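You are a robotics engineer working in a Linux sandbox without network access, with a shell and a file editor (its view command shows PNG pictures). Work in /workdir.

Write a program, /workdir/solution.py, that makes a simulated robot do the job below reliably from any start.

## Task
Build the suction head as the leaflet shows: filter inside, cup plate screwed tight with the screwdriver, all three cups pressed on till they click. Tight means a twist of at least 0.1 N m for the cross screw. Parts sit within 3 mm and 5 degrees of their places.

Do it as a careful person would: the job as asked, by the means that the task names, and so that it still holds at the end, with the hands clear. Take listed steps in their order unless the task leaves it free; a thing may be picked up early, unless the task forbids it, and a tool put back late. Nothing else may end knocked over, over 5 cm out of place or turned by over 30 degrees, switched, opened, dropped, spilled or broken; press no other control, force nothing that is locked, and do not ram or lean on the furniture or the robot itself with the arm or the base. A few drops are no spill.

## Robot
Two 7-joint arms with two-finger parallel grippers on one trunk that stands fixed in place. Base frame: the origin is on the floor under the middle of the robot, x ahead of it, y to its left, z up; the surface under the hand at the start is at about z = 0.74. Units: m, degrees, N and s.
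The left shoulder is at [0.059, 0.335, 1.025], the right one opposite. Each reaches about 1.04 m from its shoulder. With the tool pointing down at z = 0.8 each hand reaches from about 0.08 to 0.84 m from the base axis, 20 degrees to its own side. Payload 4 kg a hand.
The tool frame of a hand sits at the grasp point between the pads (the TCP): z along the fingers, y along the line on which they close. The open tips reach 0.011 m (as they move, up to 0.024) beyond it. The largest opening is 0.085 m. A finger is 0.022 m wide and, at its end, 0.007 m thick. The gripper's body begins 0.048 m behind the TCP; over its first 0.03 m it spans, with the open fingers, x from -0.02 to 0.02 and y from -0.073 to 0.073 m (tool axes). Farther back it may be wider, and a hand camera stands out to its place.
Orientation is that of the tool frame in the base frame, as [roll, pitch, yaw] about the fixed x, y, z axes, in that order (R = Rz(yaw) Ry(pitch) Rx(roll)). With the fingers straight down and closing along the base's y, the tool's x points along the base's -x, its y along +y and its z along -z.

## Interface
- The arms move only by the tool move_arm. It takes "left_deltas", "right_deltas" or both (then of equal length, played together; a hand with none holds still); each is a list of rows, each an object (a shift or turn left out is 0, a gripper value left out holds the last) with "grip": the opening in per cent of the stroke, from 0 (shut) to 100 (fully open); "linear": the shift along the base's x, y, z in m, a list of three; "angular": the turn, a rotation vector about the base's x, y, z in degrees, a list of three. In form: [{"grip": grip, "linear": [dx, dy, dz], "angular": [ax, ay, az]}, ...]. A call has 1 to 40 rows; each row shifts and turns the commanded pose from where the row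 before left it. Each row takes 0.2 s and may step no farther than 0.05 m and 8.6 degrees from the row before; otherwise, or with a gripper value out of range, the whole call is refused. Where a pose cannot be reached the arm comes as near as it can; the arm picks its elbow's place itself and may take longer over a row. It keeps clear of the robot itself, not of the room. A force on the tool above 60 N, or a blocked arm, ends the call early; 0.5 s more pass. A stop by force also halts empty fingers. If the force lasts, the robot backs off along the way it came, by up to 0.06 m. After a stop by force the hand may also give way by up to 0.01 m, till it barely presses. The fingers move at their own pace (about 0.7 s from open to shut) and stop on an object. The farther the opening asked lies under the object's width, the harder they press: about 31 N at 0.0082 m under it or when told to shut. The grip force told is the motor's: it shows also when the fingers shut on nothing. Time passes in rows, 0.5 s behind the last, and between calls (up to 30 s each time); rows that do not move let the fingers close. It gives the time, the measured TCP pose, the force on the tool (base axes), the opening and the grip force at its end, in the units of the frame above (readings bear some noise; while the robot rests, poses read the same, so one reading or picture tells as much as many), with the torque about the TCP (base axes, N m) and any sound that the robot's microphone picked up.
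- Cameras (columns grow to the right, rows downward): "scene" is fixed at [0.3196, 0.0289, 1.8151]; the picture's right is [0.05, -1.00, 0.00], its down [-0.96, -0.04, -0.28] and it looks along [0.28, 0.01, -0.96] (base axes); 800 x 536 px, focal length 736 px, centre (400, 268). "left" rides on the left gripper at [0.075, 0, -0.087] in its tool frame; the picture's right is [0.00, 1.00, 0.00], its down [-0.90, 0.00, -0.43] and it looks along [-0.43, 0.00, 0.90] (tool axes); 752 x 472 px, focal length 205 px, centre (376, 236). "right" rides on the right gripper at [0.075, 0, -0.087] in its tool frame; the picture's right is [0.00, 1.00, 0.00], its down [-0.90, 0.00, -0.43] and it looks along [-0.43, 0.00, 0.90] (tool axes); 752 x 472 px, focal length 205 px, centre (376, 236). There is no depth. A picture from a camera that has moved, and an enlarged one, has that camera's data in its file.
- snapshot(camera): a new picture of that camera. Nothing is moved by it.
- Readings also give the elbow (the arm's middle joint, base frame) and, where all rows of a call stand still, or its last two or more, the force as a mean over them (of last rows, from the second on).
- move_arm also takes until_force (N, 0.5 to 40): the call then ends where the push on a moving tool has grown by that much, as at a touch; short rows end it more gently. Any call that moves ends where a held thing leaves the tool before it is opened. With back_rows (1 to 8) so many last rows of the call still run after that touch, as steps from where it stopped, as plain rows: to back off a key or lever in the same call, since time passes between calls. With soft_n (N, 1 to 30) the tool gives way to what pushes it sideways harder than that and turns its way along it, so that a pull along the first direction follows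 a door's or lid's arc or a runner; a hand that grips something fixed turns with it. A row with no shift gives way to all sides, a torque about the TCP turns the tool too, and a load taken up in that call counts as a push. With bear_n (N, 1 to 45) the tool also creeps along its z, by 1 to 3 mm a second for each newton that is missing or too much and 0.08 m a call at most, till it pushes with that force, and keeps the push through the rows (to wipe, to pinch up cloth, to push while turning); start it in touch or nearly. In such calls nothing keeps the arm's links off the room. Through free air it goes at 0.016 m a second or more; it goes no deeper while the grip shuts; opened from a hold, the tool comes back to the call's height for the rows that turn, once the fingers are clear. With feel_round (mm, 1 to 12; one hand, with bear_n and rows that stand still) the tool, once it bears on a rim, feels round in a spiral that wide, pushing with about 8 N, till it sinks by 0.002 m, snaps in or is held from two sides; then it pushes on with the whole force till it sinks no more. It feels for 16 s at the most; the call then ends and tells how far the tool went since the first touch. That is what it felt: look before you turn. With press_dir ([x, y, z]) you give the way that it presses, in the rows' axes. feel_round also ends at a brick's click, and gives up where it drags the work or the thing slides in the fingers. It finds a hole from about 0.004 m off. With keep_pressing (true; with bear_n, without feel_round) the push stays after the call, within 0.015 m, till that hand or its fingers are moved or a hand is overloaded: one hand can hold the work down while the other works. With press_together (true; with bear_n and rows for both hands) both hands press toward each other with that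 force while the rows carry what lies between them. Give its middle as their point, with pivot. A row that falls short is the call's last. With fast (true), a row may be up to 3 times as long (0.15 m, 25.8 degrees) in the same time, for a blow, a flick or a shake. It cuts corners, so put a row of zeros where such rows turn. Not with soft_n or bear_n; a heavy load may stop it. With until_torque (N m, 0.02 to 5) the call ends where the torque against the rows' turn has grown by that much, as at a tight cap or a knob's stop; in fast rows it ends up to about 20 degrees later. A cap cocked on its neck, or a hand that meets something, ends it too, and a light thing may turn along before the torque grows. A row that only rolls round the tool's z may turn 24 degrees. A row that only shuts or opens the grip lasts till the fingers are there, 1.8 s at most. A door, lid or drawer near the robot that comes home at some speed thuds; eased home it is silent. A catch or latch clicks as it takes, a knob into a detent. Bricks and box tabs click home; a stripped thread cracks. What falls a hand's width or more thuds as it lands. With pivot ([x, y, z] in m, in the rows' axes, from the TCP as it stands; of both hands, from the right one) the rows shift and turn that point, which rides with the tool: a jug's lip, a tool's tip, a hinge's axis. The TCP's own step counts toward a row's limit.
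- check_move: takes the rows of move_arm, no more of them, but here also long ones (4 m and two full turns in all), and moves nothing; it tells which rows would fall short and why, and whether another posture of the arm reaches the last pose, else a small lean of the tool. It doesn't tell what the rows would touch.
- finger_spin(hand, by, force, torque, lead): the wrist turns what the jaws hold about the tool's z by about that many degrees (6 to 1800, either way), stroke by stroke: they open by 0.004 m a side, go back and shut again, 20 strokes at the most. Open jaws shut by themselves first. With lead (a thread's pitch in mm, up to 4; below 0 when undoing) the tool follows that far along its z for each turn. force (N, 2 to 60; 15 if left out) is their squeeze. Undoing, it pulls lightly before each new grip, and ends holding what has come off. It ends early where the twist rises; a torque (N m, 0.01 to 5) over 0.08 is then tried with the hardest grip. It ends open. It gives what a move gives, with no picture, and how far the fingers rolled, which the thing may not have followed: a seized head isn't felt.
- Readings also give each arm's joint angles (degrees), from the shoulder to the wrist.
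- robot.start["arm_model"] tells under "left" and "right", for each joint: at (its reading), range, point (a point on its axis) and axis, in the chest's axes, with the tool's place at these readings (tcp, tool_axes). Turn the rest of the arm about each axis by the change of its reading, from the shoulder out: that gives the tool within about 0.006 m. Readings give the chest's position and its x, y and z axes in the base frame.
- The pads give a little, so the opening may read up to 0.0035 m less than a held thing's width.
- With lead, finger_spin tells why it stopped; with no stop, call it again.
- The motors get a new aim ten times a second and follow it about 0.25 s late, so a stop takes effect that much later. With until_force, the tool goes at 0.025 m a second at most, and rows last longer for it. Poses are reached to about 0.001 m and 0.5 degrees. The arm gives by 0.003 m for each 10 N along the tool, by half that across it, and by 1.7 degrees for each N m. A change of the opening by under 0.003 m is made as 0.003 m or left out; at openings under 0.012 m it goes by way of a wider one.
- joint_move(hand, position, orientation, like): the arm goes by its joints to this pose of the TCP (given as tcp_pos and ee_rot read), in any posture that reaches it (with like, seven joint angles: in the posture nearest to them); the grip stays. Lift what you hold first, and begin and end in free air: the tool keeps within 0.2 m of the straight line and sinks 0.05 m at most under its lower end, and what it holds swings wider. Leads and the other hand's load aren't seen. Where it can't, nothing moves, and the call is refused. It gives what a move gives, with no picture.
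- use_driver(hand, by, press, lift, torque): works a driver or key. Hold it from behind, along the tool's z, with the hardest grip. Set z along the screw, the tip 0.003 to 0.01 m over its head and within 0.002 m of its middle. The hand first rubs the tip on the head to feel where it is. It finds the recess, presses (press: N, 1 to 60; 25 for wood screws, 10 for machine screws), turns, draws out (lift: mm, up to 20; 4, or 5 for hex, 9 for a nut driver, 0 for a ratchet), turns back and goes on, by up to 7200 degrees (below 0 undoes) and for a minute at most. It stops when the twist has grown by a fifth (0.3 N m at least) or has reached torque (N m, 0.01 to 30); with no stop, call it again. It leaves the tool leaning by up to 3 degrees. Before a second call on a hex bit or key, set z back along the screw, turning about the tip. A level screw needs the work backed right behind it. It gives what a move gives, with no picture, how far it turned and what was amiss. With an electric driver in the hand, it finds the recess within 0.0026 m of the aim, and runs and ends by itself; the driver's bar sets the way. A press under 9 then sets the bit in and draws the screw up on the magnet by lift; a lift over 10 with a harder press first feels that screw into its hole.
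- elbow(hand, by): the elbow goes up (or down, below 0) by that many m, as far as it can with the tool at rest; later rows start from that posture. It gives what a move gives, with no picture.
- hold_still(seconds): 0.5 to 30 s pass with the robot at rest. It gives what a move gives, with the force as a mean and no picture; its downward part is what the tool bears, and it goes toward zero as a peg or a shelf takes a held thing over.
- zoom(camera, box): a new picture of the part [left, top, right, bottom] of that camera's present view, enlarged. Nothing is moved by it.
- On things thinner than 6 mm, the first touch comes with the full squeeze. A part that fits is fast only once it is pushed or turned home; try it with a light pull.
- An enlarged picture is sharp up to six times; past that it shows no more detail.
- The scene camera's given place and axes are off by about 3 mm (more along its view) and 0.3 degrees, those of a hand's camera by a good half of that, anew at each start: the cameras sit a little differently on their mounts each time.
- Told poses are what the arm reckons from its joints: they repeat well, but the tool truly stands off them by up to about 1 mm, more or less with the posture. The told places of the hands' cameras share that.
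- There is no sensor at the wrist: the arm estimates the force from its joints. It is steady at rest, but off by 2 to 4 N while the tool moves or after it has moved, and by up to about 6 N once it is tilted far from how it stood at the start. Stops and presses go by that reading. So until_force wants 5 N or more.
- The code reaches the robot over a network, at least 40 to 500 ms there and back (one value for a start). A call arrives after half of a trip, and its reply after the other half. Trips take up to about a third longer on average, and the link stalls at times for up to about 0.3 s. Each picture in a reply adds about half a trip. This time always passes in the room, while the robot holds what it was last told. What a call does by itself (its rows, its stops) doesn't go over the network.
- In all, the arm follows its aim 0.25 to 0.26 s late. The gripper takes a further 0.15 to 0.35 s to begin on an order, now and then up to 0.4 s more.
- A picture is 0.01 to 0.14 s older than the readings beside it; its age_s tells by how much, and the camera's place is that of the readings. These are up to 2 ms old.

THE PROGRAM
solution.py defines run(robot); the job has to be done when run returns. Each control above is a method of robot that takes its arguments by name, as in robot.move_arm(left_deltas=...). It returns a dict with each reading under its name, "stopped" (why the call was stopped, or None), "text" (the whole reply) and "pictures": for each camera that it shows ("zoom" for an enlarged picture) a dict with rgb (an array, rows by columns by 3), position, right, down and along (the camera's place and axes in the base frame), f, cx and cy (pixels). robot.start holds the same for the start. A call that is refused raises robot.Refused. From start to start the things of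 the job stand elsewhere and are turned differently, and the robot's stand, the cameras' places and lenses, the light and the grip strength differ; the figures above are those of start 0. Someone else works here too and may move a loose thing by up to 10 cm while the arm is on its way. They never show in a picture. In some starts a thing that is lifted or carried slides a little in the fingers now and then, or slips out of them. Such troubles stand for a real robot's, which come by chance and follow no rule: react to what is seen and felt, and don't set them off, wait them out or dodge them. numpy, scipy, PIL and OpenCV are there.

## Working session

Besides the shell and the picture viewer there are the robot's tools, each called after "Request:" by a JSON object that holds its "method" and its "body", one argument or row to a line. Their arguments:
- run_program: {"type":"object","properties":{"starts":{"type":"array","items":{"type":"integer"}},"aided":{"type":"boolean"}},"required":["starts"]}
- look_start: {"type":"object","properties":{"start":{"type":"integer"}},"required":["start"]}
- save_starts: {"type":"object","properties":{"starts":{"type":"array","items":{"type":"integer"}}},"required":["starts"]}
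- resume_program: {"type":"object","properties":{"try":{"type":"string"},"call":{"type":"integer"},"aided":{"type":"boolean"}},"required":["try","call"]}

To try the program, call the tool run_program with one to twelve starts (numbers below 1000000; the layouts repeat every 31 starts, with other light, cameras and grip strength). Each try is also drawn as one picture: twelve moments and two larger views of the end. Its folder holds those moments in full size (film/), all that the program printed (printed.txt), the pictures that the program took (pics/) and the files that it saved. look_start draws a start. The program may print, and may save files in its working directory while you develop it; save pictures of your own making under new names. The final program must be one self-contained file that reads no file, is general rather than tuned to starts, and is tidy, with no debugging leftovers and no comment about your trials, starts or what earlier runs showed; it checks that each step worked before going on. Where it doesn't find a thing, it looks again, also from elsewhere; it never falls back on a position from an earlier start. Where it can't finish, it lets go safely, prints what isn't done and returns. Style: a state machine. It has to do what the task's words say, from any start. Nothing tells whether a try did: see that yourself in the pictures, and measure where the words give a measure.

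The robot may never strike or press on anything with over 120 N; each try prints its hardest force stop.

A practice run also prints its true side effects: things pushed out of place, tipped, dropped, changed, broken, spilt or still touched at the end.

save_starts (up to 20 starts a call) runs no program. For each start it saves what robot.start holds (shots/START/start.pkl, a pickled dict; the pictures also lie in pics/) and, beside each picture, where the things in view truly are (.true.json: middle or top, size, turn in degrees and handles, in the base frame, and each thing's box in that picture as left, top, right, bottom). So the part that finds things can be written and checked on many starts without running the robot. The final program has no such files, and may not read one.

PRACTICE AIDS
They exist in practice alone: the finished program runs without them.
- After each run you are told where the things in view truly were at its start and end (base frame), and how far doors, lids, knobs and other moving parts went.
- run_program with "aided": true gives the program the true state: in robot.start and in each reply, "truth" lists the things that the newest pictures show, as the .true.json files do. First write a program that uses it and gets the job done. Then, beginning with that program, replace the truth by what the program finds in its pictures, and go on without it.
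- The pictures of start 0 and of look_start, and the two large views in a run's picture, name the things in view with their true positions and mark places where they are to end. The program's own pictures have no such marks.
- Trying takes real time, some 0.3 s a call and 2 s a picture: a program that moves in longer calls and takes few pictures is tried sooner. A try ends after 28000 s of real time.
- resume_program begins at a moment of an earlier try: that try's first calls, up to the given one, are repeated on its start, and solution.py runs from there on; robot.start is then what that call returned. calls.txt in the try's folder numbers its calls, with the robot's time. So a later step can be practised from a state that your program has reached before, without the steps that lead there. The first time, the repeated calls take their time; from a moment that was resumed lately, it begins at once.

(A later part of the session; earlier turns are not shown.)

```bash
cd /workdir; cat src/50_planner*; cat src/70_job*
```

```text
# --------------------------------------------------------------------- planning

HOVER, CLIMB = 0.05, 1.5
ROOM_COST = {0.012: 0, 0.006: 1, 0.003: 3, 0.001: 7, 0.0: np.inf}

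# Where to grip the lying screwdriver: place along it, span, cost.
BLADE_GRIPS = [(0.085, 0.006, 0), (0.07, 0.006, 3), (0.055, 0.006, 5), (0.04, 0.006, 7)]
HANDLE_GRIPS = [(0.15, 0.031, 0), (0.165, 0.031, 1), (0.18, 0.031, 3), (0.19, 0.031, 6)]

# Ways to pinch a lying screw: slant to its axis, place along it, span, cost; and its inset in the pads, cost.
SCREW_PINCHES = [(0, 0.0157, 0.011, 0), (0, 0.005, 0.011, 6), (15, 0.0157, 0.013, 2), (30, 0.012, 0.016, 2),
                 (45, 0.0105, 0.018, 4), (60, 0.0095, 0.019, 5), (75, 0.009, 0.019, 6), (90, 0.009, 0.019, 6)]
SCREW_INSETS = [(0.008, 0), (0.004, 1.5), (-0.004, 1.5), (0.001, 10), (-0.001, 10)]

# How far a screw is dragged, and where the fingertips come down for it: beyond its axis, above it, cost.
RAKE = 0.04
RAKE_TOUCHES = [(0.014, 0, 0), (0.008, 0, 1), (0.004, 0, 3), (0.008, 0.005, 4), (0.004, 0.005, 5), (0, 0.003, 8)]


@dataclass
class Grasp:
    """A way to take a thing: the tool's pose, the span between the fingers, and their play as they come."""
    pose: np.ndarray
    span: float
    play: float
    cost: float
    creeps: bool = False
    arm: Arm = None

    @property
    def opening(self):
        return self.span + self.play

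    def before(self, height):
        """The pose from which the hand comes: straight down, or along its fingers if it creeps under a roof."""
        return backed(self.pose, 1.5 * height) if self.creeps else raised(self.pose, height)


def hovers(arm, grasp):
    """Whether the hand stands over a grasp, ready to go down."""
    return near(arm.pose, arm.within_reach(grasp.before(HOVER)), 0.015, 20)


def lookout(arm, point, yaw, relief):
    """The tool pose at a point for a look downward, or as much higher as the fingers need to shut freely."""
    T, points = pose(point, tool_axes(yaw)), np.vstack([hand_points(opening) for opening in (0, 0.04, STROKE)])
    return arm.within_reach(raised(T, max(0, relief.lift(apply(T, points), 0.015))))


def flight(arm, goals, relief, least):
    """Waypoints through the goals that clear the bench and keep the least height over the table; a load stays low."""
    poses, points = [arm.pose] + arm.path(goals, 0.008, 3), arm.points()
    lifts = np.array([max(relief.lift(p, 0.016), TABLE + least - p[:, 2].min()) for p in (apply(T, points) for T in poses)])
    level = np.array([origin(T)[2] for T in poses])
    heights = level + (lifts if arm.load else np.maximum(lifts, 0))
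    heights[[0, -1]] = np.maximum(heights, level)[[0, -1]]
    way = np.cumsum([0] + [apart(origin(a), origin(b)) + difference(a, b)[1] / 1000 for a, b in zip(poses, poses[1:])])
    heights = (heights - CLIMB * np.abs(way[:, None] - way)).max(axis=1)
    heights = np.minimum(np.maximum.accumulate(heights), np.maximum.accumulate(heights[::-1])[::-1])
    corners = cv2.approxPolyDP(np.float32([way, heights]).T.copy(), 0.003, False)[:, 0, 0]
    stations = [np.argmin([sum(difference(T, goal)) for T in poses]) for goal in goals[:-1]]
    kept = sorted({0, *stations, *np.abs(way - corners[:, None]).argmin(axis=1), len(poses) - 1})
    return [arm.within_reach(raised(poses[i], heights[i] - level[i])) for i in kept]


def hold_of(T, thing):
    """How a thing sits in a hand at pose T. The x axis of a turned part is taken to point toward the wrist."""
    hold = inverse(T) @ thing.pose
    return hold if thing.kind is CUP_PLATE else pose(origin(hold), axes(hold[:3, 2], 0.01 * X - Z))


def plain_grasps(thing, at, span, more_cost=0.0, slant=0):
    """Grasps on a standing or lying thing, so far along it; across its axis, or turned from there by the slant."""
    kind, standing, spot, floor = thing.kind, not thing.lies, thing.along(at), thing.floor
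    tilt = swing(Z, thing.axis * np.sign(thing.axis[2])) if standing else np.eye(3)
    yaws = range(0, 360, 15) if standing else bearing(thing.axis) + slant + np.array([0, 180])
    steep = thing.upright or kind is DRIVER
    pitches = range(-30, 31, 10) if steep else range(-50, 51, 10)
    rolls = (0, -10, 10, -20, 20) if thing.lies and kind in (AIR_FILTER, SUCTION_CUP) and not slant else (0,)
    for yaw, roll, pitch, (play, cost) in itertools.product(yaws, rolls, pitches, ((0.016, 0), (0.008, 2))):
        T = pose(spot, tilt @ tool_axes(yaw) @ turn(X, roll) @ turn(Y, pitch))
        T = backed(T, fingertip(span) - kind.grip_depth)
        lower_finger = pad(span) + np.sign(roll) * (span + play + 0.014) / 2 * Y
        T = raised(T, max(0, floor + 0.003 - apply(T, lower_finger)[:, 2].min()))
        yield Grasp(T, span, play, more_cost + cost + abs(roll) / 4 + abs(pitch) / (6 if steep else 25))


def end_grasps(thing):
    """Grasps on a lying filter or cup from end to end, with some play either way."""
    span = np.ptp(np.vstack(thing.solids) @ heading(bearing(thing.axis)))
    return [grasp for slant in (75, 90, 105) for grasp in plain_grasps(thing, thing.kind.length / 2, span, 10, slant)]


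def pinch(point, floor, yaw, pitch, inset):
    """The tool pose with the fingertips just over the floor and the point this far inside the pads.

    The inset is counted from the pads' edge on the tool's -x side, or from the other edge if below 0.
    """
    R = tool_axes(yaw) @ turn(Y, pitch)
    outline = pad(SCREW.width) @ R.T
    low = outline[:, 2].min()
    a, b, level = outline[:-1], outline[1:], low + 0.0045
    cut = (a[:, 2] < level) != (b[:, 2] < level)
    edges = a[cut] + (b - a)[cut] * ((level - a[cut, 2]) / (b - a)[cut, 2])[:, None]
    spot = edges[1 if inset > 0 else 0] + inset * unit(edges[0] - edges[1])
    return pose([*(point - spot)[:2], floor + 0.001 - low], R)


def head_grasps(screw):
    """Grasps on a lying screw's head that leave its shank free."""
    head, floor = screw.along(SCREW.grip_at), screw.middle[2] - SCREW.lying_height
    for pitch, (play, cost) in itertools.product(range(0, 51, 10), ((0.007, 0), (0.004, 2))):
        yield Grasp(pinch(head, floor, bearing(-screw.axis), -pitch, 0.0035), SCREW.width, play, cost + pitch / 10)


def any_screw_grasps(screw):
    """Grasps that are only good for moving a screw: across it, aslant, or end to end."""
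    level = SCREW.lying(0 * Z, 0)
    for (slant, at, span, cost), (inset, risk) in itertools.product(SCREW_PINCHES, SCREW_INSETS):
        floor = screw.along(at)[2] - apply(level, at * Z)[2]
        for yaw, pitch in itertools.product({slant, 180 - slant, 180 + slant, -slant % 360}, range(-50, 51, 10)):
            T = pinch(screw.along(at), floor, bearing(screw.axis) + yaw, pitch, inset)
            for play, more in ((0.007, 0), (0.004, 2)):
                yield Grasp(T, span, play, cost + risk + more + abs(pitch) / 20)


def shank_grasps(screw):
    """Grasps on a screw that stands on its head, aslant so that it can be laid down."""
    for yaw, pitch in itertools.product(range(0, 360, 15), range(-40, 41, 10)):
        T = backed(pose(screw.along(0.005), tool_axes(yaw) @ turn(Y, pitch)), fingertip(0.006) - 0.004)
        yield Grasp(T, 0.006, 0.012, (40 - abs(pitch)) / 10)


def grasps_on(thing, for_good):
    """The ways to take a thing: for good, or just to move it to another place."""
    kind = thing.kind
    if kind is DRIVER:
        grips = BLADE_GRIPS if for_good else BLADE_GRIPS + HANDLE_GRIPS
        return [grasp for grip in grips for grasp in plain_grasps(thing, *grip)]
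    ends = end_grasps(thing) if kind in (AIR_FILTER, SUCTION_CUP) and thing.lies and not for_good else []
    if kind is AIR_FILTER and not thing.upright:
        return [] if for_good else [*plain_grasps(thing, kind.length / 2, kind.width), *ends]
    if kind is not SCREW or thing.upright:
        return [*plain_grasps(thing, kind.grip_at, kind.width), *ends]
    if for_good:
        return head_grasps(thing) if thing.lies else []
    if not thing.lies:
        return shank_grasps(thing)
    return [*any_screw_grasps(thing), *plain_grasps(thing, kind.grip_at, kind.width, 12)]


def awkwardness(arm, T, opening, relief, creeping=False):
    """How tight a tool pose is for reach and room; infinite if it cannot be taken."""
    strain = arm.strain(T)
    if np.isinf(strain):
        return strain
    local = hand_points(round(opening, 3))
    sag = 0.06 * (fingertip(opening) - local[:, 2:])
    return strain + ROOM_COST[relief.room(apply(T, local) - sag * Z, creeping)]


def best_goal(arm, hold, opening, goals, relief, limit=np.inf):
    """Of the goals (a pose of the load and its cost), the best one: its whole cost, and the load's pose."""
    best, release = (limit, None), inverse(hold)
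    for goal, cost in goals:
        if cost < best[0]:
            cost += awkwardness(arm, goal @ release, opening, relief)
            best = (cost, goal) if cost < best[0] else best
    return best


def best_grasp(arms, thing, grasps, goals, relief, tried, limit=np.inf):
    """The grasp that takes the thing to one of the goals with the least cost under the limit, or None."""
    grasps, rated = list(grasps), []
    if len(relief.roofed(thing.middle + ring(0.02, 0), 0.012)):
        grasps += [replace(grasp, cost=grasp.cost + 5, creeps=True) for grasp in grasps]
    for grasp, arm in itertools.product(grasps, arms):
        cost = grasp.cost + awkwardness(arm, grasp.pose, grasp.opening, relief, grasp.creeps)
        if cost < limit and grasp.creeps:
            cost += awkwardness(arm, grasp.before(HOVER), grasp.opening, relief) / 2
        if cost < limit:
            cost += 4 * sum(near(grasp.pose, T, 0.012, 20) for T in tried) + difference(arm.pose, grasp.pose)[1] / 180
            rated.append(replace(grasp, cost=cost - 3 * hovers(arm, grasp), arm=arm))
    best = None
    for grasp in sorted(rated, key=lambda g: g.cost)[:80]:
        if grasp.cost < limit:
            hold = hold_of(grasp.pose, thing)
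            cost, goal = best_goal(grasp.arm, hold, grasp.opening, goals, relief, limit - grasp.cost)
            if goal is not None:
                limit = grasp.cost + cost
                best = replace(grasp, cost=limit)
    return best


def best_rake(arms, screw, relief, tried):
    """How shut fingertips best drag a screw into the open: the arm, the pose over the screw and the shift; or None."""
    best, limit, around = None, np.inf, np.vstack([ring(r, 0) for r in (0.015, 0.03, 0.045)])
    for direction in range(0, 360, 15):
        way = heading(direction)
        if not relief.free(screw.middle + np.linspace(0.005 * way, RAKE * way, 12), 0.003, True).all():
            continue
        clutter = 30 * np.mean(relief.height(screw.middle + RAKE * way + around, 0.003) > TABLE + 0.001)
        drop = max(0, screw.floor - TABLE - relief.most("ground", screw.middle + 0.8 * RAKE * way, 0.006))
        for arm, swerve, side, pitch, (reach, rise, cost) in itertools.product(
                arms, (0, -30, 30), (0, 180), range(10, 61, 10), RAKE_TOUCHES):
            R = tool_axes(direction + swerve + side, pitch * heading(direction + swerve + 90))
            low = min(pad(0) @ R.T, key=lambda point: point[2])
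            touch = pose(screw.along(0.011) - reach * way + rise * Z - low, R)
            shift = (reach + 0.8 * RAKE) * way
            over, end = raised(touch, 0.009 - rise), shifted(touch, shift - (rise + drop) * Z)
            cost += clutter + abs(swerve) / 15 + 4 * sum(near(over, T, 0.012, 20) for T in tried)
            for T, creeping in ((touch, True), (over, True), (end, True), (backed(over, 0.075), False)):
                cost += awkwardness(arm, T, 0, relief, creeping) / 2 if cost < limit else 0
            if cost < limit:
                best, limit = (arm, over, shift), cost
    return best


def spun(seats):
    """Goals for a round part: the seats, turned any way."""
    return [(seat @ pose(R=turn(Z, a)), 0) for seat in seats for a in range(0, 360, 15)]


def spare_places(kind, relief, side):
    """Goals just over bare table that both hands reach; a screw is best left pointing at the arm on this side."""
    grid = [np.array([x, y, TABLE]) for x in np.arange(0.34, 0.53, 0.03) for y in np.arange(-0.2, 0.33, 0.04)]
    around = np.vstack([ring(r + kind.radius, 0) for r in (-kind.radius, 0, 0.02, 0.04, 0.06)])
    free = [p for p in grid if relief.height(p + around, 0.012).max() < TABLE + 0.001]
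    goals = []
    for point, a in itertools.product(sorted(free, key=lambda p: apart(p, (0.44, 0.06)))[:2], range(0, 360, 15)):
        foot = point + 0.003 * Z
        if kind is SCREW:
            cost, tip_raised = abs(wrap(a + 35 * side)) / 40, pose(point + 0.016 * Z, axes(heading(a) - 0.45 * Z, Z))
            goals += [(kind.lying(foot, a), cost), (tip_raised, cost + 8), (kind.standing(foot, a), 14), (kind.upended(foot, a), 22)]
        else:
            goals.append((kind.standing(foot, a), 0))
        if kind is AIR_FILTER:
            goals.append((kind.upended(foot, a), 0))
        if kind in (AIR_FILTER, SUCTION_CUP):
            goals.append((kind.lying(foot, a), 12 + abs(wrap(a - 180)) / 40))
    return sorted(goals, key=lambda goal: goal[1])

# ---------------------------------------------------------------------- the job

WORK_AREA = box(np.linspace(0.35, 0.85, 9), np.linspace(-0.25, 0.4, 9), [TABLE])
HANDOVER = pose([0.42, -0.06, 0.805], axes([0, 1, 1], Z))
HANDLE_HOLD = inverse(pose(0.155 * Z, axes(-Z, Y)))


class Job(Worker):
    """The state machine. Each state returns the next one; after a Setback it is entered anew by way of recover."""
    PATIENCE = 24

    def __init__(self, robot):
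        super().__init__(robot)
        self.interrupted, self.felt_home = None, {CUP_PLATE: [], SUCTION_CUP: []}
        self.head, self.tight = None, 0
        self.blade_hold = None

    def run(self):
        state, visits = self.get_ready, Counter()
        while state:
            visits[state] += 1
            if visits[state] > self.PATIENCE:
                state = self.give_up
            try:
                following = state()
            except Setback as setback:
                print(f"{state.__name__}: {setback}")
                if state != self.recover:
                    self.interrupted, visits[self.recover] = state, 0
                following = self.recover
            state = following

    def get_ready(self):
        for arm in self.arms:
            arm.unwind()
            arm.calibrate()
            arm.lift(0.09, step=0.045)
            for arm.parking, station in enumerate(arm.retreat):
                arm.go(station)
                view = self.scene.look(hidden=arm.solids)
                if view.share(WORK_AREA[view.shows(WORK_AREA)]) > 0.95:
                    break
        return self.find_fixtures

    def find_fixtures(self):
        if self.bench:
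            self.park()
        self.scene.balance(self.scene.look(np.array([0.5, 0.05, TABLE]), 0.15))
        view = self.scene.look()
        leaflet, housing = find_leaflet(view), find_housing(self.scene.look(origin(find_housing(view)), 0.06))
        self.bench, places = Bench(housing, leaflet), [housing]
        for yaw in (60, 240):
            self.hover(self.left, origin(places[-1]) + 0.07 * Z, yaw)
            places.append(find_housing(self.left.look(origin(places[-1]), 0.07)))
        if not near(places[1], places[2], 0.004, 3):
            raise Setback("the two close looks at the housing do not agree")
        error = np.mean([origin(T) for T in places[1:]], axis=0) - origin(housing)
        yaw = np.mean([bearing(T[:3, 0]) for T in places[1:]])
        self.scene.error = self.scene.error + error
        self.bench = Bench(pose(origin(housing) + error, turn(Z, yaw)), shifted(leaflet, error))
        return self.insert_filter

    def insert_filter(self):
        seats = self.bench.seats(AIR_FILTER)
        if self.confirm(AIR_FILTER, seats):
            return self.clear_round_housing
        goals = spun(seats)
        arm = self.fetch(AIR_FILTER, goals)
        goal = self.bring(arm, self.choose_goal(arm, goals), 0.045, [("red", moved(pose(FILTER_DEPTH * Z), SEAL))])
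        self.set_in(arm, goal, FILTER_DEPTH, 0.004, probing(0.0015, 2))
        self.release(arm)
        return self.insert_filter

    def clear_round_housing(self):
        """Moves away the screws and cups that the growing head would overhang."""
        self.survey()
        bench = self.bench
        head = moved(bench.housing, CUP_PLATE.solids) + [s for seat in bench.seats(SUCTION_CUP) for s in moved(seat, CUP)]
        for thing in bench.all(SCREW) + bench.all(SUCTION_CUP):
            places = self.resting_places(thing.kind, 1)
            if apart(thing.middle, origin(bench.housing)) < 0.16:
                now, later = (self.plan(thing, places, self.arms, False, more=more) for more in ((), head))
                if now and (not later or later.cost > now.cost + 2.5) and self.move_aside(thing, 1):
                    return self.clear_round_housing
        return self.seat_plate

    def seat_plate(self):
        if self.confirm(CUP_PLATE, self.felt_home[CUP_PLATE]):
            return self.stand_screw
        goal = self.bench.housing
        arm = self.fetch(CUP_PLATE, [(goal, 0)])
        self.bring(arm, goal, 0.035)
        self.set_in(arm, goal, 0.014, 0.0035, probing(0.0012, 2))
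        self.felt_home[CUP_PLATE] = [goal]
        self.bench.mounted.append(Thing(CUP_PLATE, goal))
        self.release(arm)
        return self.seat_plate

    def stand_screw(self):
        seats = [raised(seat, -SCREW_TRAVEL * (i < self.tight)) for i, seat in enumerate(self.bench.seats(SCREW))]
        if self.confirm(SCREW, seats):
            return self.take_driver
        goals = spun([raised(seat, 0.002) for seat in self.bench.free_seats(SCREW)])
        arm = self.fetch(SCREW, goals)
        if abs(arm.opening - SCREW.width) > 0.002:
            raise Setback("the screw is not held by its head")
        goal = self.bring(arm, self.choose_goal(arm, goals), 0.016, [("dark", [ring(0.0034, PLATE_TOP - 0.0025)])])
        self.set_in(arm, goal, PLATE_TOP - 0.002, 0.003, probing(0.0012, 2))
        self.release(arm, 0.005)
        return self.stand_screw

    def take_driver(self):
        """The right hand lifts the screwdriver by its blade, and the left takes its handle from behind."""
        giver = self.fetch(DRIVER, [(HANDOVER, 0)], [self.right])
        self.blade_hold = giver.load.pose
        self.travel(giver, HANDOVER @ inverse(giver.load.pose))
        self.hand_over(giver, HANDLE_HOLD, 0.031)
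        return self.tighten

    def tighten(self):
        if not self.left.load:
            return self.take_driver
        if self.head is None:
            self.head = self.find_head(self.left, self.bench.seats(SCREW)[self.tight])
        if self.head is None:
            return self.return_driver
        self.drive(self.left, self.head)
        self.head, self.tight = None, self.tight + 1
        return self.tighten if self.tight < SCREW.count else self.return_driver

    def return_driver(self):
        if self.left.load:
            self.travel(self.left, HANDOVER @ inverse(self.left.load.pose))
            self.hand_over(self.left, self.blade_hold, DRIVER.width)
            self.put_down(self.right, self.resting_places(DRIVER, self.right.side))
        if self.at_home(self.find(DRIVER)[0]):
            return self.press_cup if self.tight == SCREW.count else self.stand_screw
        goals = self.resting_places(DRIVER, self.right.side)
        self.put_down(self.fetch(DRIVER, goals), goals)
        return self.return_driver

    def press_cup(self):
        if self.confirm(SUCTION_CUP, self.felt_home[SUCTION_CUP]):
            self.park()
            print("The suction head is built.")
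            return None
        goals = spun(self.bench.free_seats(SUCTION_CUP))
        arm = self.fetch(SUCTION_CUP, goals)
        seat = self.choose_goal(arm, goals)
        nipple = moved(pose(-NIPPLES[0] - CUP_SEAT * Z), BRASS[1:2]) + lathe((-0.005, 0.0078), (0.0005, 0.0078))
        goal = self.bring(arm, seat, 0.032, [("brass", nipple)])
        grasp, clicks = goal @ inverse(arm.load.pose), arm.clicks
        self.set_in(arm, goal, 0.01, 0.012, [np.zeros(3)])
        arm.press(origin(grasp)[2] - 0.004)
        if arm.clicks == clicks and origin(arm.pose)[2] > origin(grasp)[2] + 0.005:
            raise Setback("the cup does not go onto the nipple")
        self.release(arm, 0.012)
        if arm.clicks == clicks:
            self.push_home(arm, goal)
        if arm.clicks == clicks:
            raise Setback("the cup does not click")
        self.bench.mounted.append(Thing(SUCTION_CUP, seat))
        self.felt_home[SUCTION_CUP] = [cup.pose for cup in self.bench.built_in(SUCTION_CUP)]
        if not self.straighten(arm, goal, grasp):
            print("A cup may not stand quite straight.")
        return self.press_cup

    def recover(self):
        """Lifts the hands clear and frees them; only a screwdriver in working hold is kept."""
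        self.upset = True
        for arm in sorted((arm for arm in self.arms if self.bench and not arm.parked), key=lambda arm: bool(arm.load)):
            headroom = origin(arm.retreat[0])[2] - origin(arm.pose)[2]
            if headroom > 0.01:
                self.lift_off(arm, HOVER if not arm.load else 0.03)
            if arm.flipped or not arm.load and not arm.can_follow([raised(arm.pose, 0.01), arm.retreat[0]]):
                arm.move(arm.within_reach(raised(arm.pose, max(0.01, headroom))))
                arm.unwind()
            if arm.load and not (arm.load.kind is DRIVER and near(arm.load.pose, HANDLE_HOLD, 0.05, 30)):
                self.put_down(arm, self.resting_places(arm.load.kind, arm.side))
        return self.interrupted

    def give_up(self):
        """Leaves the hands empty and clear, and tells what is not done."""
        if DRIVER in self.homes:
            with suppress(Setback):
                self.return_driver()
        for arm in self.arms:
            with suppress(Setback):
                if arm.load:
                    arm.lower(arm.held.floor - TABLE + 0.005, step=0.005)
                    self.release(arm)
        if self.bench:
            with suppress(Setback):
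                self.park()
        for kind in (AIR_FILTER, CUP_PLATE, SCREW, SUCTION_CUP):
            missing = len(self.bench.free_seats(kind)) if self.bench else kind.count
            if missing:
                print(f"Not done: {missing} x {kind.name} not in place.")
        if self.tight < SCREW.count:
            print(f"Not done: {SCREW.count - self.tight} x screw not tight.")


def run(robot):
    Job(robot).run()
```

```bash
cd /workdir; sed -n 1,250p src/60_hands*
```

```text
# ----------------------------------------------------------- finding and handling

STROKE_TURN = 270

# From the housing's top: where the left hand looks from (x, y, z, yaw), and the spots that are searched for screws.
LOOKOUTS = ((0.0, 0.12, 0.02, 270), (-0.09, 0.09, 0.02, 30), (0.0, 0.1, 0.14, 170), (-0.15, 0.2, 0.14, 30))
TILES = sorted(box((-0.33, -0.11, 0.11, 0.3), (-0.45, -0.2, 0.08, 0.36), [-HOUSING_TOP]), key=np.linalg.norm)


class Worker:
    """The skills that the job's steps are made of: to find, take, carry, set in and put down."""

    def __init__(self, robot):
        readings = dict(robot.start)
        self.left, self.right = self.arms = [Arm(robot, name, readings) for name in ("left", "right")]
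        self.scene = Camera(robot, "scene")
        self.bench, self.upset, self.tried, self.homes = None, False, [], {}

    def other(self, arm):
        return self.right if arm is self.left else self.left

    # Getting about

    def travel(self, arm, goal, alone=True):
        """Takes a hand to a pose by the lowest way that clears the bench."""
        if near(arm.pose, goal, 0.003, 2):
            return
        if alone:
            self.park(self.other(arm))
        if arm.parked and arm.parking:
            arm.go(*arm.retreat[arm.parking - 1::-1])
        relief, points = self.bench.relief(), arm.points()
        aside = pose([0.45, 0.15 * arm.side, 0.9], tool_axes(120 * arm.side))
        routes = [[], [aside]] if arm.load else [[], arm.retreat[:1], [aside]]
        for by_way_of, least in itertools.product(routes, (0.03, 0.07, 0.12, 0.18)):
            way = flight(arm, [*by_way_of, goal], relief, least)
            cruise = arm.path(way, 0.012, 4)[len(arm.path(way[:1], 0.012, 4)) - 1:]
            if all(relief.room(apply(raised(T, -0.012), points)) == 0.012 for T in cruise) and arm.can_follow(way + [goal]):
                return arm.go(*way, goal, step=0.015 if arm.load else 0.045)
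        raise Setback(f"the {arm.name} hand has no clear way")

    def hover(self, arm, point, yaw):
        self.travel(arm, lookout(arm, point, yaw, self.bench.relief()))

    def lift_off(self, arm, height):
        """Lifts a hand; if it or its load is under the head's overhang, it is drawn out first."""
        relief = self.bench.relief()
        for steps in range(10):
            roofed = relief.roofed(apply(arm.pose, arm.points()), 0.006)
            if not len(roofed):
                break
            outward = unit((roofed.mean(axis=0) - origin(self.bench.housing)) * [1, 1, 0])
            arm.go(shifted(arm.pose, 0.012 * outward) if steps else backed(arm.pose, 0.02), step=0.006)
        arm.lift(height, step=0.008)

    def park(self, *arms):
        for arm in arms or self.arms:
            if not arm.parked:
                self.travel(arm, arm.retreat[0], alone=False)
            if not arm.parked:
                arm.go(*arm.retreat[:arm.parking + 1])

    # Finding

    def overview(self, point=None, radius=None):
        return self.scene.look(point, radius, hidden=self.left.solids + self.right.solids)

    def scan(self, look, passed_over):
        """Notes the loose things that one camera shows; look(point, radius) takes its pictures.

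        After a setback a thing may have fallen any way, so what is newly seen is inspected.
        """
        bench, whole, new = self.bench, look(), []
        for kind, guesses in bench.coloured_spots(whole, passed_over):
            known = [t for t in bench.all(kind) if any(apart(t.middle, foot) < 0.008 for foot, _ in guesses)]
            if known:
                bench.note(known[0])
            elif not passed_over or bench.unseen(kind):
                middle = np.mean([foot for foot, _ in guesses], axis=0) + 0.02 * Z
                thing = bench.recognise(kind, look(middle, kind.radius + 0.03), guesses, 0.007)
                if all(apart(thing.middle, other.middle) > 0.008 for other in bench.all(kind)):
                    new.append(thing)
                bench.note(thing)
        examined = [screw.middle for screw in bench.all(SCREW)] + bench.misses
        for tile in apply(bench.housing, TILES):
            if bench.unseen(SCREW) and angle(tile - whole.position, -Z) < 55:
                for feet in bench.small_marks(look(tile, 0.16))[:4]:
                    if bench.unseen(SCREW) and all(apart(foot, p) > 0.012 for foot in feet for p in examined):
                        screw = bench.recognise(SCREW, look(feet[0], 0.03), [(foot, None) for foot in feet], 0.003)
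                        if all(apart(screw.middle, p) > 0.007 for p in examined):
                            new.append(screw)
                            bench.note(screw)
                        examined.append(screw.middle)
        for thing in sorted(new, key=lambda thing: -thing.quality):
            likely = thing.quality > (0.3 if thing.kind is SCREW else 0.0)
            if self.upset and likely and (thing in bench.loose or bench.unseen(thing.kind)):
                self.inspect(thing)

    def sees(self, arm, thing):
        return self.bench.relief(thing).share(thing, origin(arm.pose @ arm.camera.place)) > 0.9

    def vantages(self, arm, thing):
        """Tool poses over a thing, or else beside it, turned step by step, from which the hand's camera sees it."""
        over, relief, others = thing.middle + 0.08 * Z, self.bench.relief(), self.bench.relief(thing)
        yaws = arm.posture(pose(over, tool_axes(0)))[3] + np.arange(-120, 121, 20)
        for beside in (0, 0.05, 0.09):
            poses = [lookout(arm, over - beside * heading(yaw), yaw, relief) for yaw in yaws]
            good = [T for T in poses if others.share(thing, origin(T @ arm.camera.place)) > 0.9]
            if len(good) > 3:
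                break
        return good or poses

    def inspect(self, thing):
        """Looks at a thing from three sides, and notes it as it truly sits."""
        arm = min(self.arms, key=lambda arm: apart(arm.shoulder, thing.middle))
        arm.grip(STROKE)
        poses, views = self.vantages(arm, thing), []
        for i in sorted({0, len(poses) // 2, len(poses) - 1}):
            with suppress(Setback):
                self.travel(arm, poses[i])
                views.append(arm.look(thing.middle, 1.4 * thing.kind.radius + 0.018))
        leaning = self.bench.recognise_leaning(thing, views) if len(views) > 1 else thing
        if leaning.quality > Bench.LEAST_QUALITY[thing.kind]:
            self.bench.forget(thing)
            self.bench.note(leaning)

    def survey(self):
        """Finds the loose things with the scene camera and, while some are missing, with the hands' cameras."""
        self.park()
        self.scan(self.overview, [])
        for (x, y, z, yaw), arm in itertools.product(LOOKOUTS, self.arms):
            if any(self.bench.unseen(kind) for kind in KINDS):
                self.hover(arm, origin(self.bench.housing) + [x, y * arm.side, z], yaw * arm.side)
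                self.scan(arm.look, list(self.bench.loose))
        self.upset = False

    def find(self, kind):
        self.survey()
        if not self.bench.all(kind):
            self.bench.misses = []
            raise Setback(f"no {kind.name} is to be seen")
        return self.bench.all(kind)

    def look_again(self, arm, thing):
        """A close look at a thing under the hand, from another side if it is hidden; returns it as it now lies."""
        kind = thing.kind
        if not self.sees(arm, thing):
            self.travel(arm, min(self.vantages(arm, thing), key=lambda T: difference(arm.pose, T)[1]))
        hint = bearing(thing.pose[:3, 0] if kind is CUP_PLATE else thing.axis)
        floors = [floor for floor in self.bench.floors(kind, thing.middle) if abs(floor - thing.floor) < 0.02]
        guesses = [(np.append(thing.middle[:2], floor), hint) for floor in floors or [thing.floor]]
        self.bench.forget(thing)
        seen = self.bench.recognise(kind, arm.look(thing.middle, kind.radius + 0.012), guesses, 0.004, thing)
        if apart(seen.middle, thing.middle) < 0.005 and angle(seen.axis, thing.axis) < 25:
            seen.quality = max(seen.quality, (2 * seen.quality + thing.quality) / 3)
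        if not self.bench.note(seen):
            self.bench.misses.append(thing.middle)
            raise Setback(f"the {kind.name} is not where it was")
        return seen

    def confirm(self, kind, seats):
        """Looks which of these seats hold their part, and records those; returns whether the kind is complete."""
        if seats:
            self.hover(self.left, apply(self.bench.housing, 0.08 * Z if kind is SCREW else [-0.05, 0, 0.13]), 180)
        self.bench.mounted = [thing for thing in self.bench.mounted if thing.kind is not kind]
        for seat in seats:
            view = self.left.look(apply(seat, kind.length / 2 * Z), kind.radius + 0.025)
            seen, quality = fit([view], SEATED_LOOKS[kind], seat, (0.002, 0.002, 0), rounds=5)
            if quality > Bench.LEAST_QUALITY[kind] and apart(origin(seen), origin(seat)) < 0.003:
                self.bench.mounted.append(Thing(kind, seat))
        return not self.bench.free_seats(kind)

    # Taking

    def plan(self, thing, goals, arms, for_good=True, limit=np.inf, more=()):
        """The best grasp that brings a thing to one of the goals: for good, or just to another place."""
        return best_grasp(arms, thing, grasps_on(thing, for_good), goals, self.bench.relief(thing, more), self.tried, limit)

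    def take(self, thing, plan):
        """Takes a thing by the grasp that plan(thing) gives; returns the arm, or None if there is no grasp."""
        for looks in range(4):
            grasp = plan(thing)
            if not grasp:
                return None
            arm = grasp.arm
            if looks and hovers(arm, grasp):
                break
            try:
                if abs(arm.opening - grasp.opening) > 0.002:
                    arm.grip(grasp.opening)
                self.travel(arm, arm.within_reach(grasp.before(HOVER)))
            except Setback:
                self.tried.append(grasp.pose)
                raise
            if looks == 0 or looks < 3 and self.sees(arm, thing):
                thing = self.look_again(arm, thing)
        self.tried.append(grasp.pose)
        self.close_on(thing, grasp)
        self.homes.setdefault(thing.kind, thing.pose)
        self.lift_off(arm, 0.02)
        return arm

    def close_on(self, thing, grasp):
        arm, kind = grasp.arm, thing.kind
        if abs(arm.opening - grasp.opening) > 0.002:
            arm.grip(grasp.opening)
        arm.go_exactly(grasp.before(HOVER - 0.005))
        self.bench.forget(thing)
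        arm.move(grasp.pose, step=0.004, until_force=10)
        if origin(arm.pose)[2] > origin(grasp.pose)[2] + 0.004:
            raise Setback(f"the fingers met something on their way to the {kind.name}")
        rise = 0.0
        if kind is SCREW and thing.lies:
            arm.lower(0.004, 5, 0.001)
            rise = origin(arm.pose)[2] + 0.001 - origin(grasp.pose)[2]
            arm.lift(0.001)
        arm.go_exactly(raised(grasp.pose, rise))
        hold = hold_of(raised(arm.pose, -rise), thing)
        arm.grip(0)
        least, most = (0.003, 0.021) if kind is SCREW else (0.45 * grasp.span, grasp.span + 0.003)
        if not least < arm.opening < most:
            arm.grip(grasp.opening)
            raise Setback(f"the fingers did not close on the {kind.name}")
        arm.load = Thing(kind, shifted(hold, -apply(hold, kind.grip_at * Z)[1] * Y))

    def check_load(self, arm):
        """Measures how the load sits in the fingers; returns the picture."""
        kind = arm.load.kind
        view = arm.look(arm.held.along(0.3 * kind.length), kind.radius + 0.02)
        pivot = pose(arm.load.along(kind.grip_at))
        squeeze = np.diag([1, min(1, arm.opening / kind.width) if kind is SUCTION_CUP else 1, 1, 1])
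        looks = [(name, moved(squeeze @ inverse(pivot) @ arm.load.pose, solids))
                 for name, solids in HELD_LOOKS.get(kind, kind.looks)]
        shift = np.array((0.0015, 0.0007, 0.0002) if kind is SCREW else (0.002, 0.0007, 0.0015))
        T, quality = max((fit([view], looks, arm.pose @ pivot, k * shift, k * np.array((1, 3, 2.5)), arm.pose[:3, :3], rounds=5)
                          for k in (0.5, 1, 1.5)), key=lambda result: result[1])
        arm.load = Thing(kind, inverse(arm.pose) @ T @ inverse(pivot) @ arm.load.pose, quality)
        if quality < 0.33:
            raise Setback(f"the {kind.name} sits askew in the fingers")
        return view

    # Giving up the load

    def choose_goal(self, arm, goals):
        _, goal = best_goal(arm, arm.load.pose, max(arm.opening, arm.load.kind.width) + 0.006, goals, self.bench.relief())
        if goal is None:
            raise Setback(f"the {arm.load.kind.name} cannot be brought to its place as it is held")
        return goal
```

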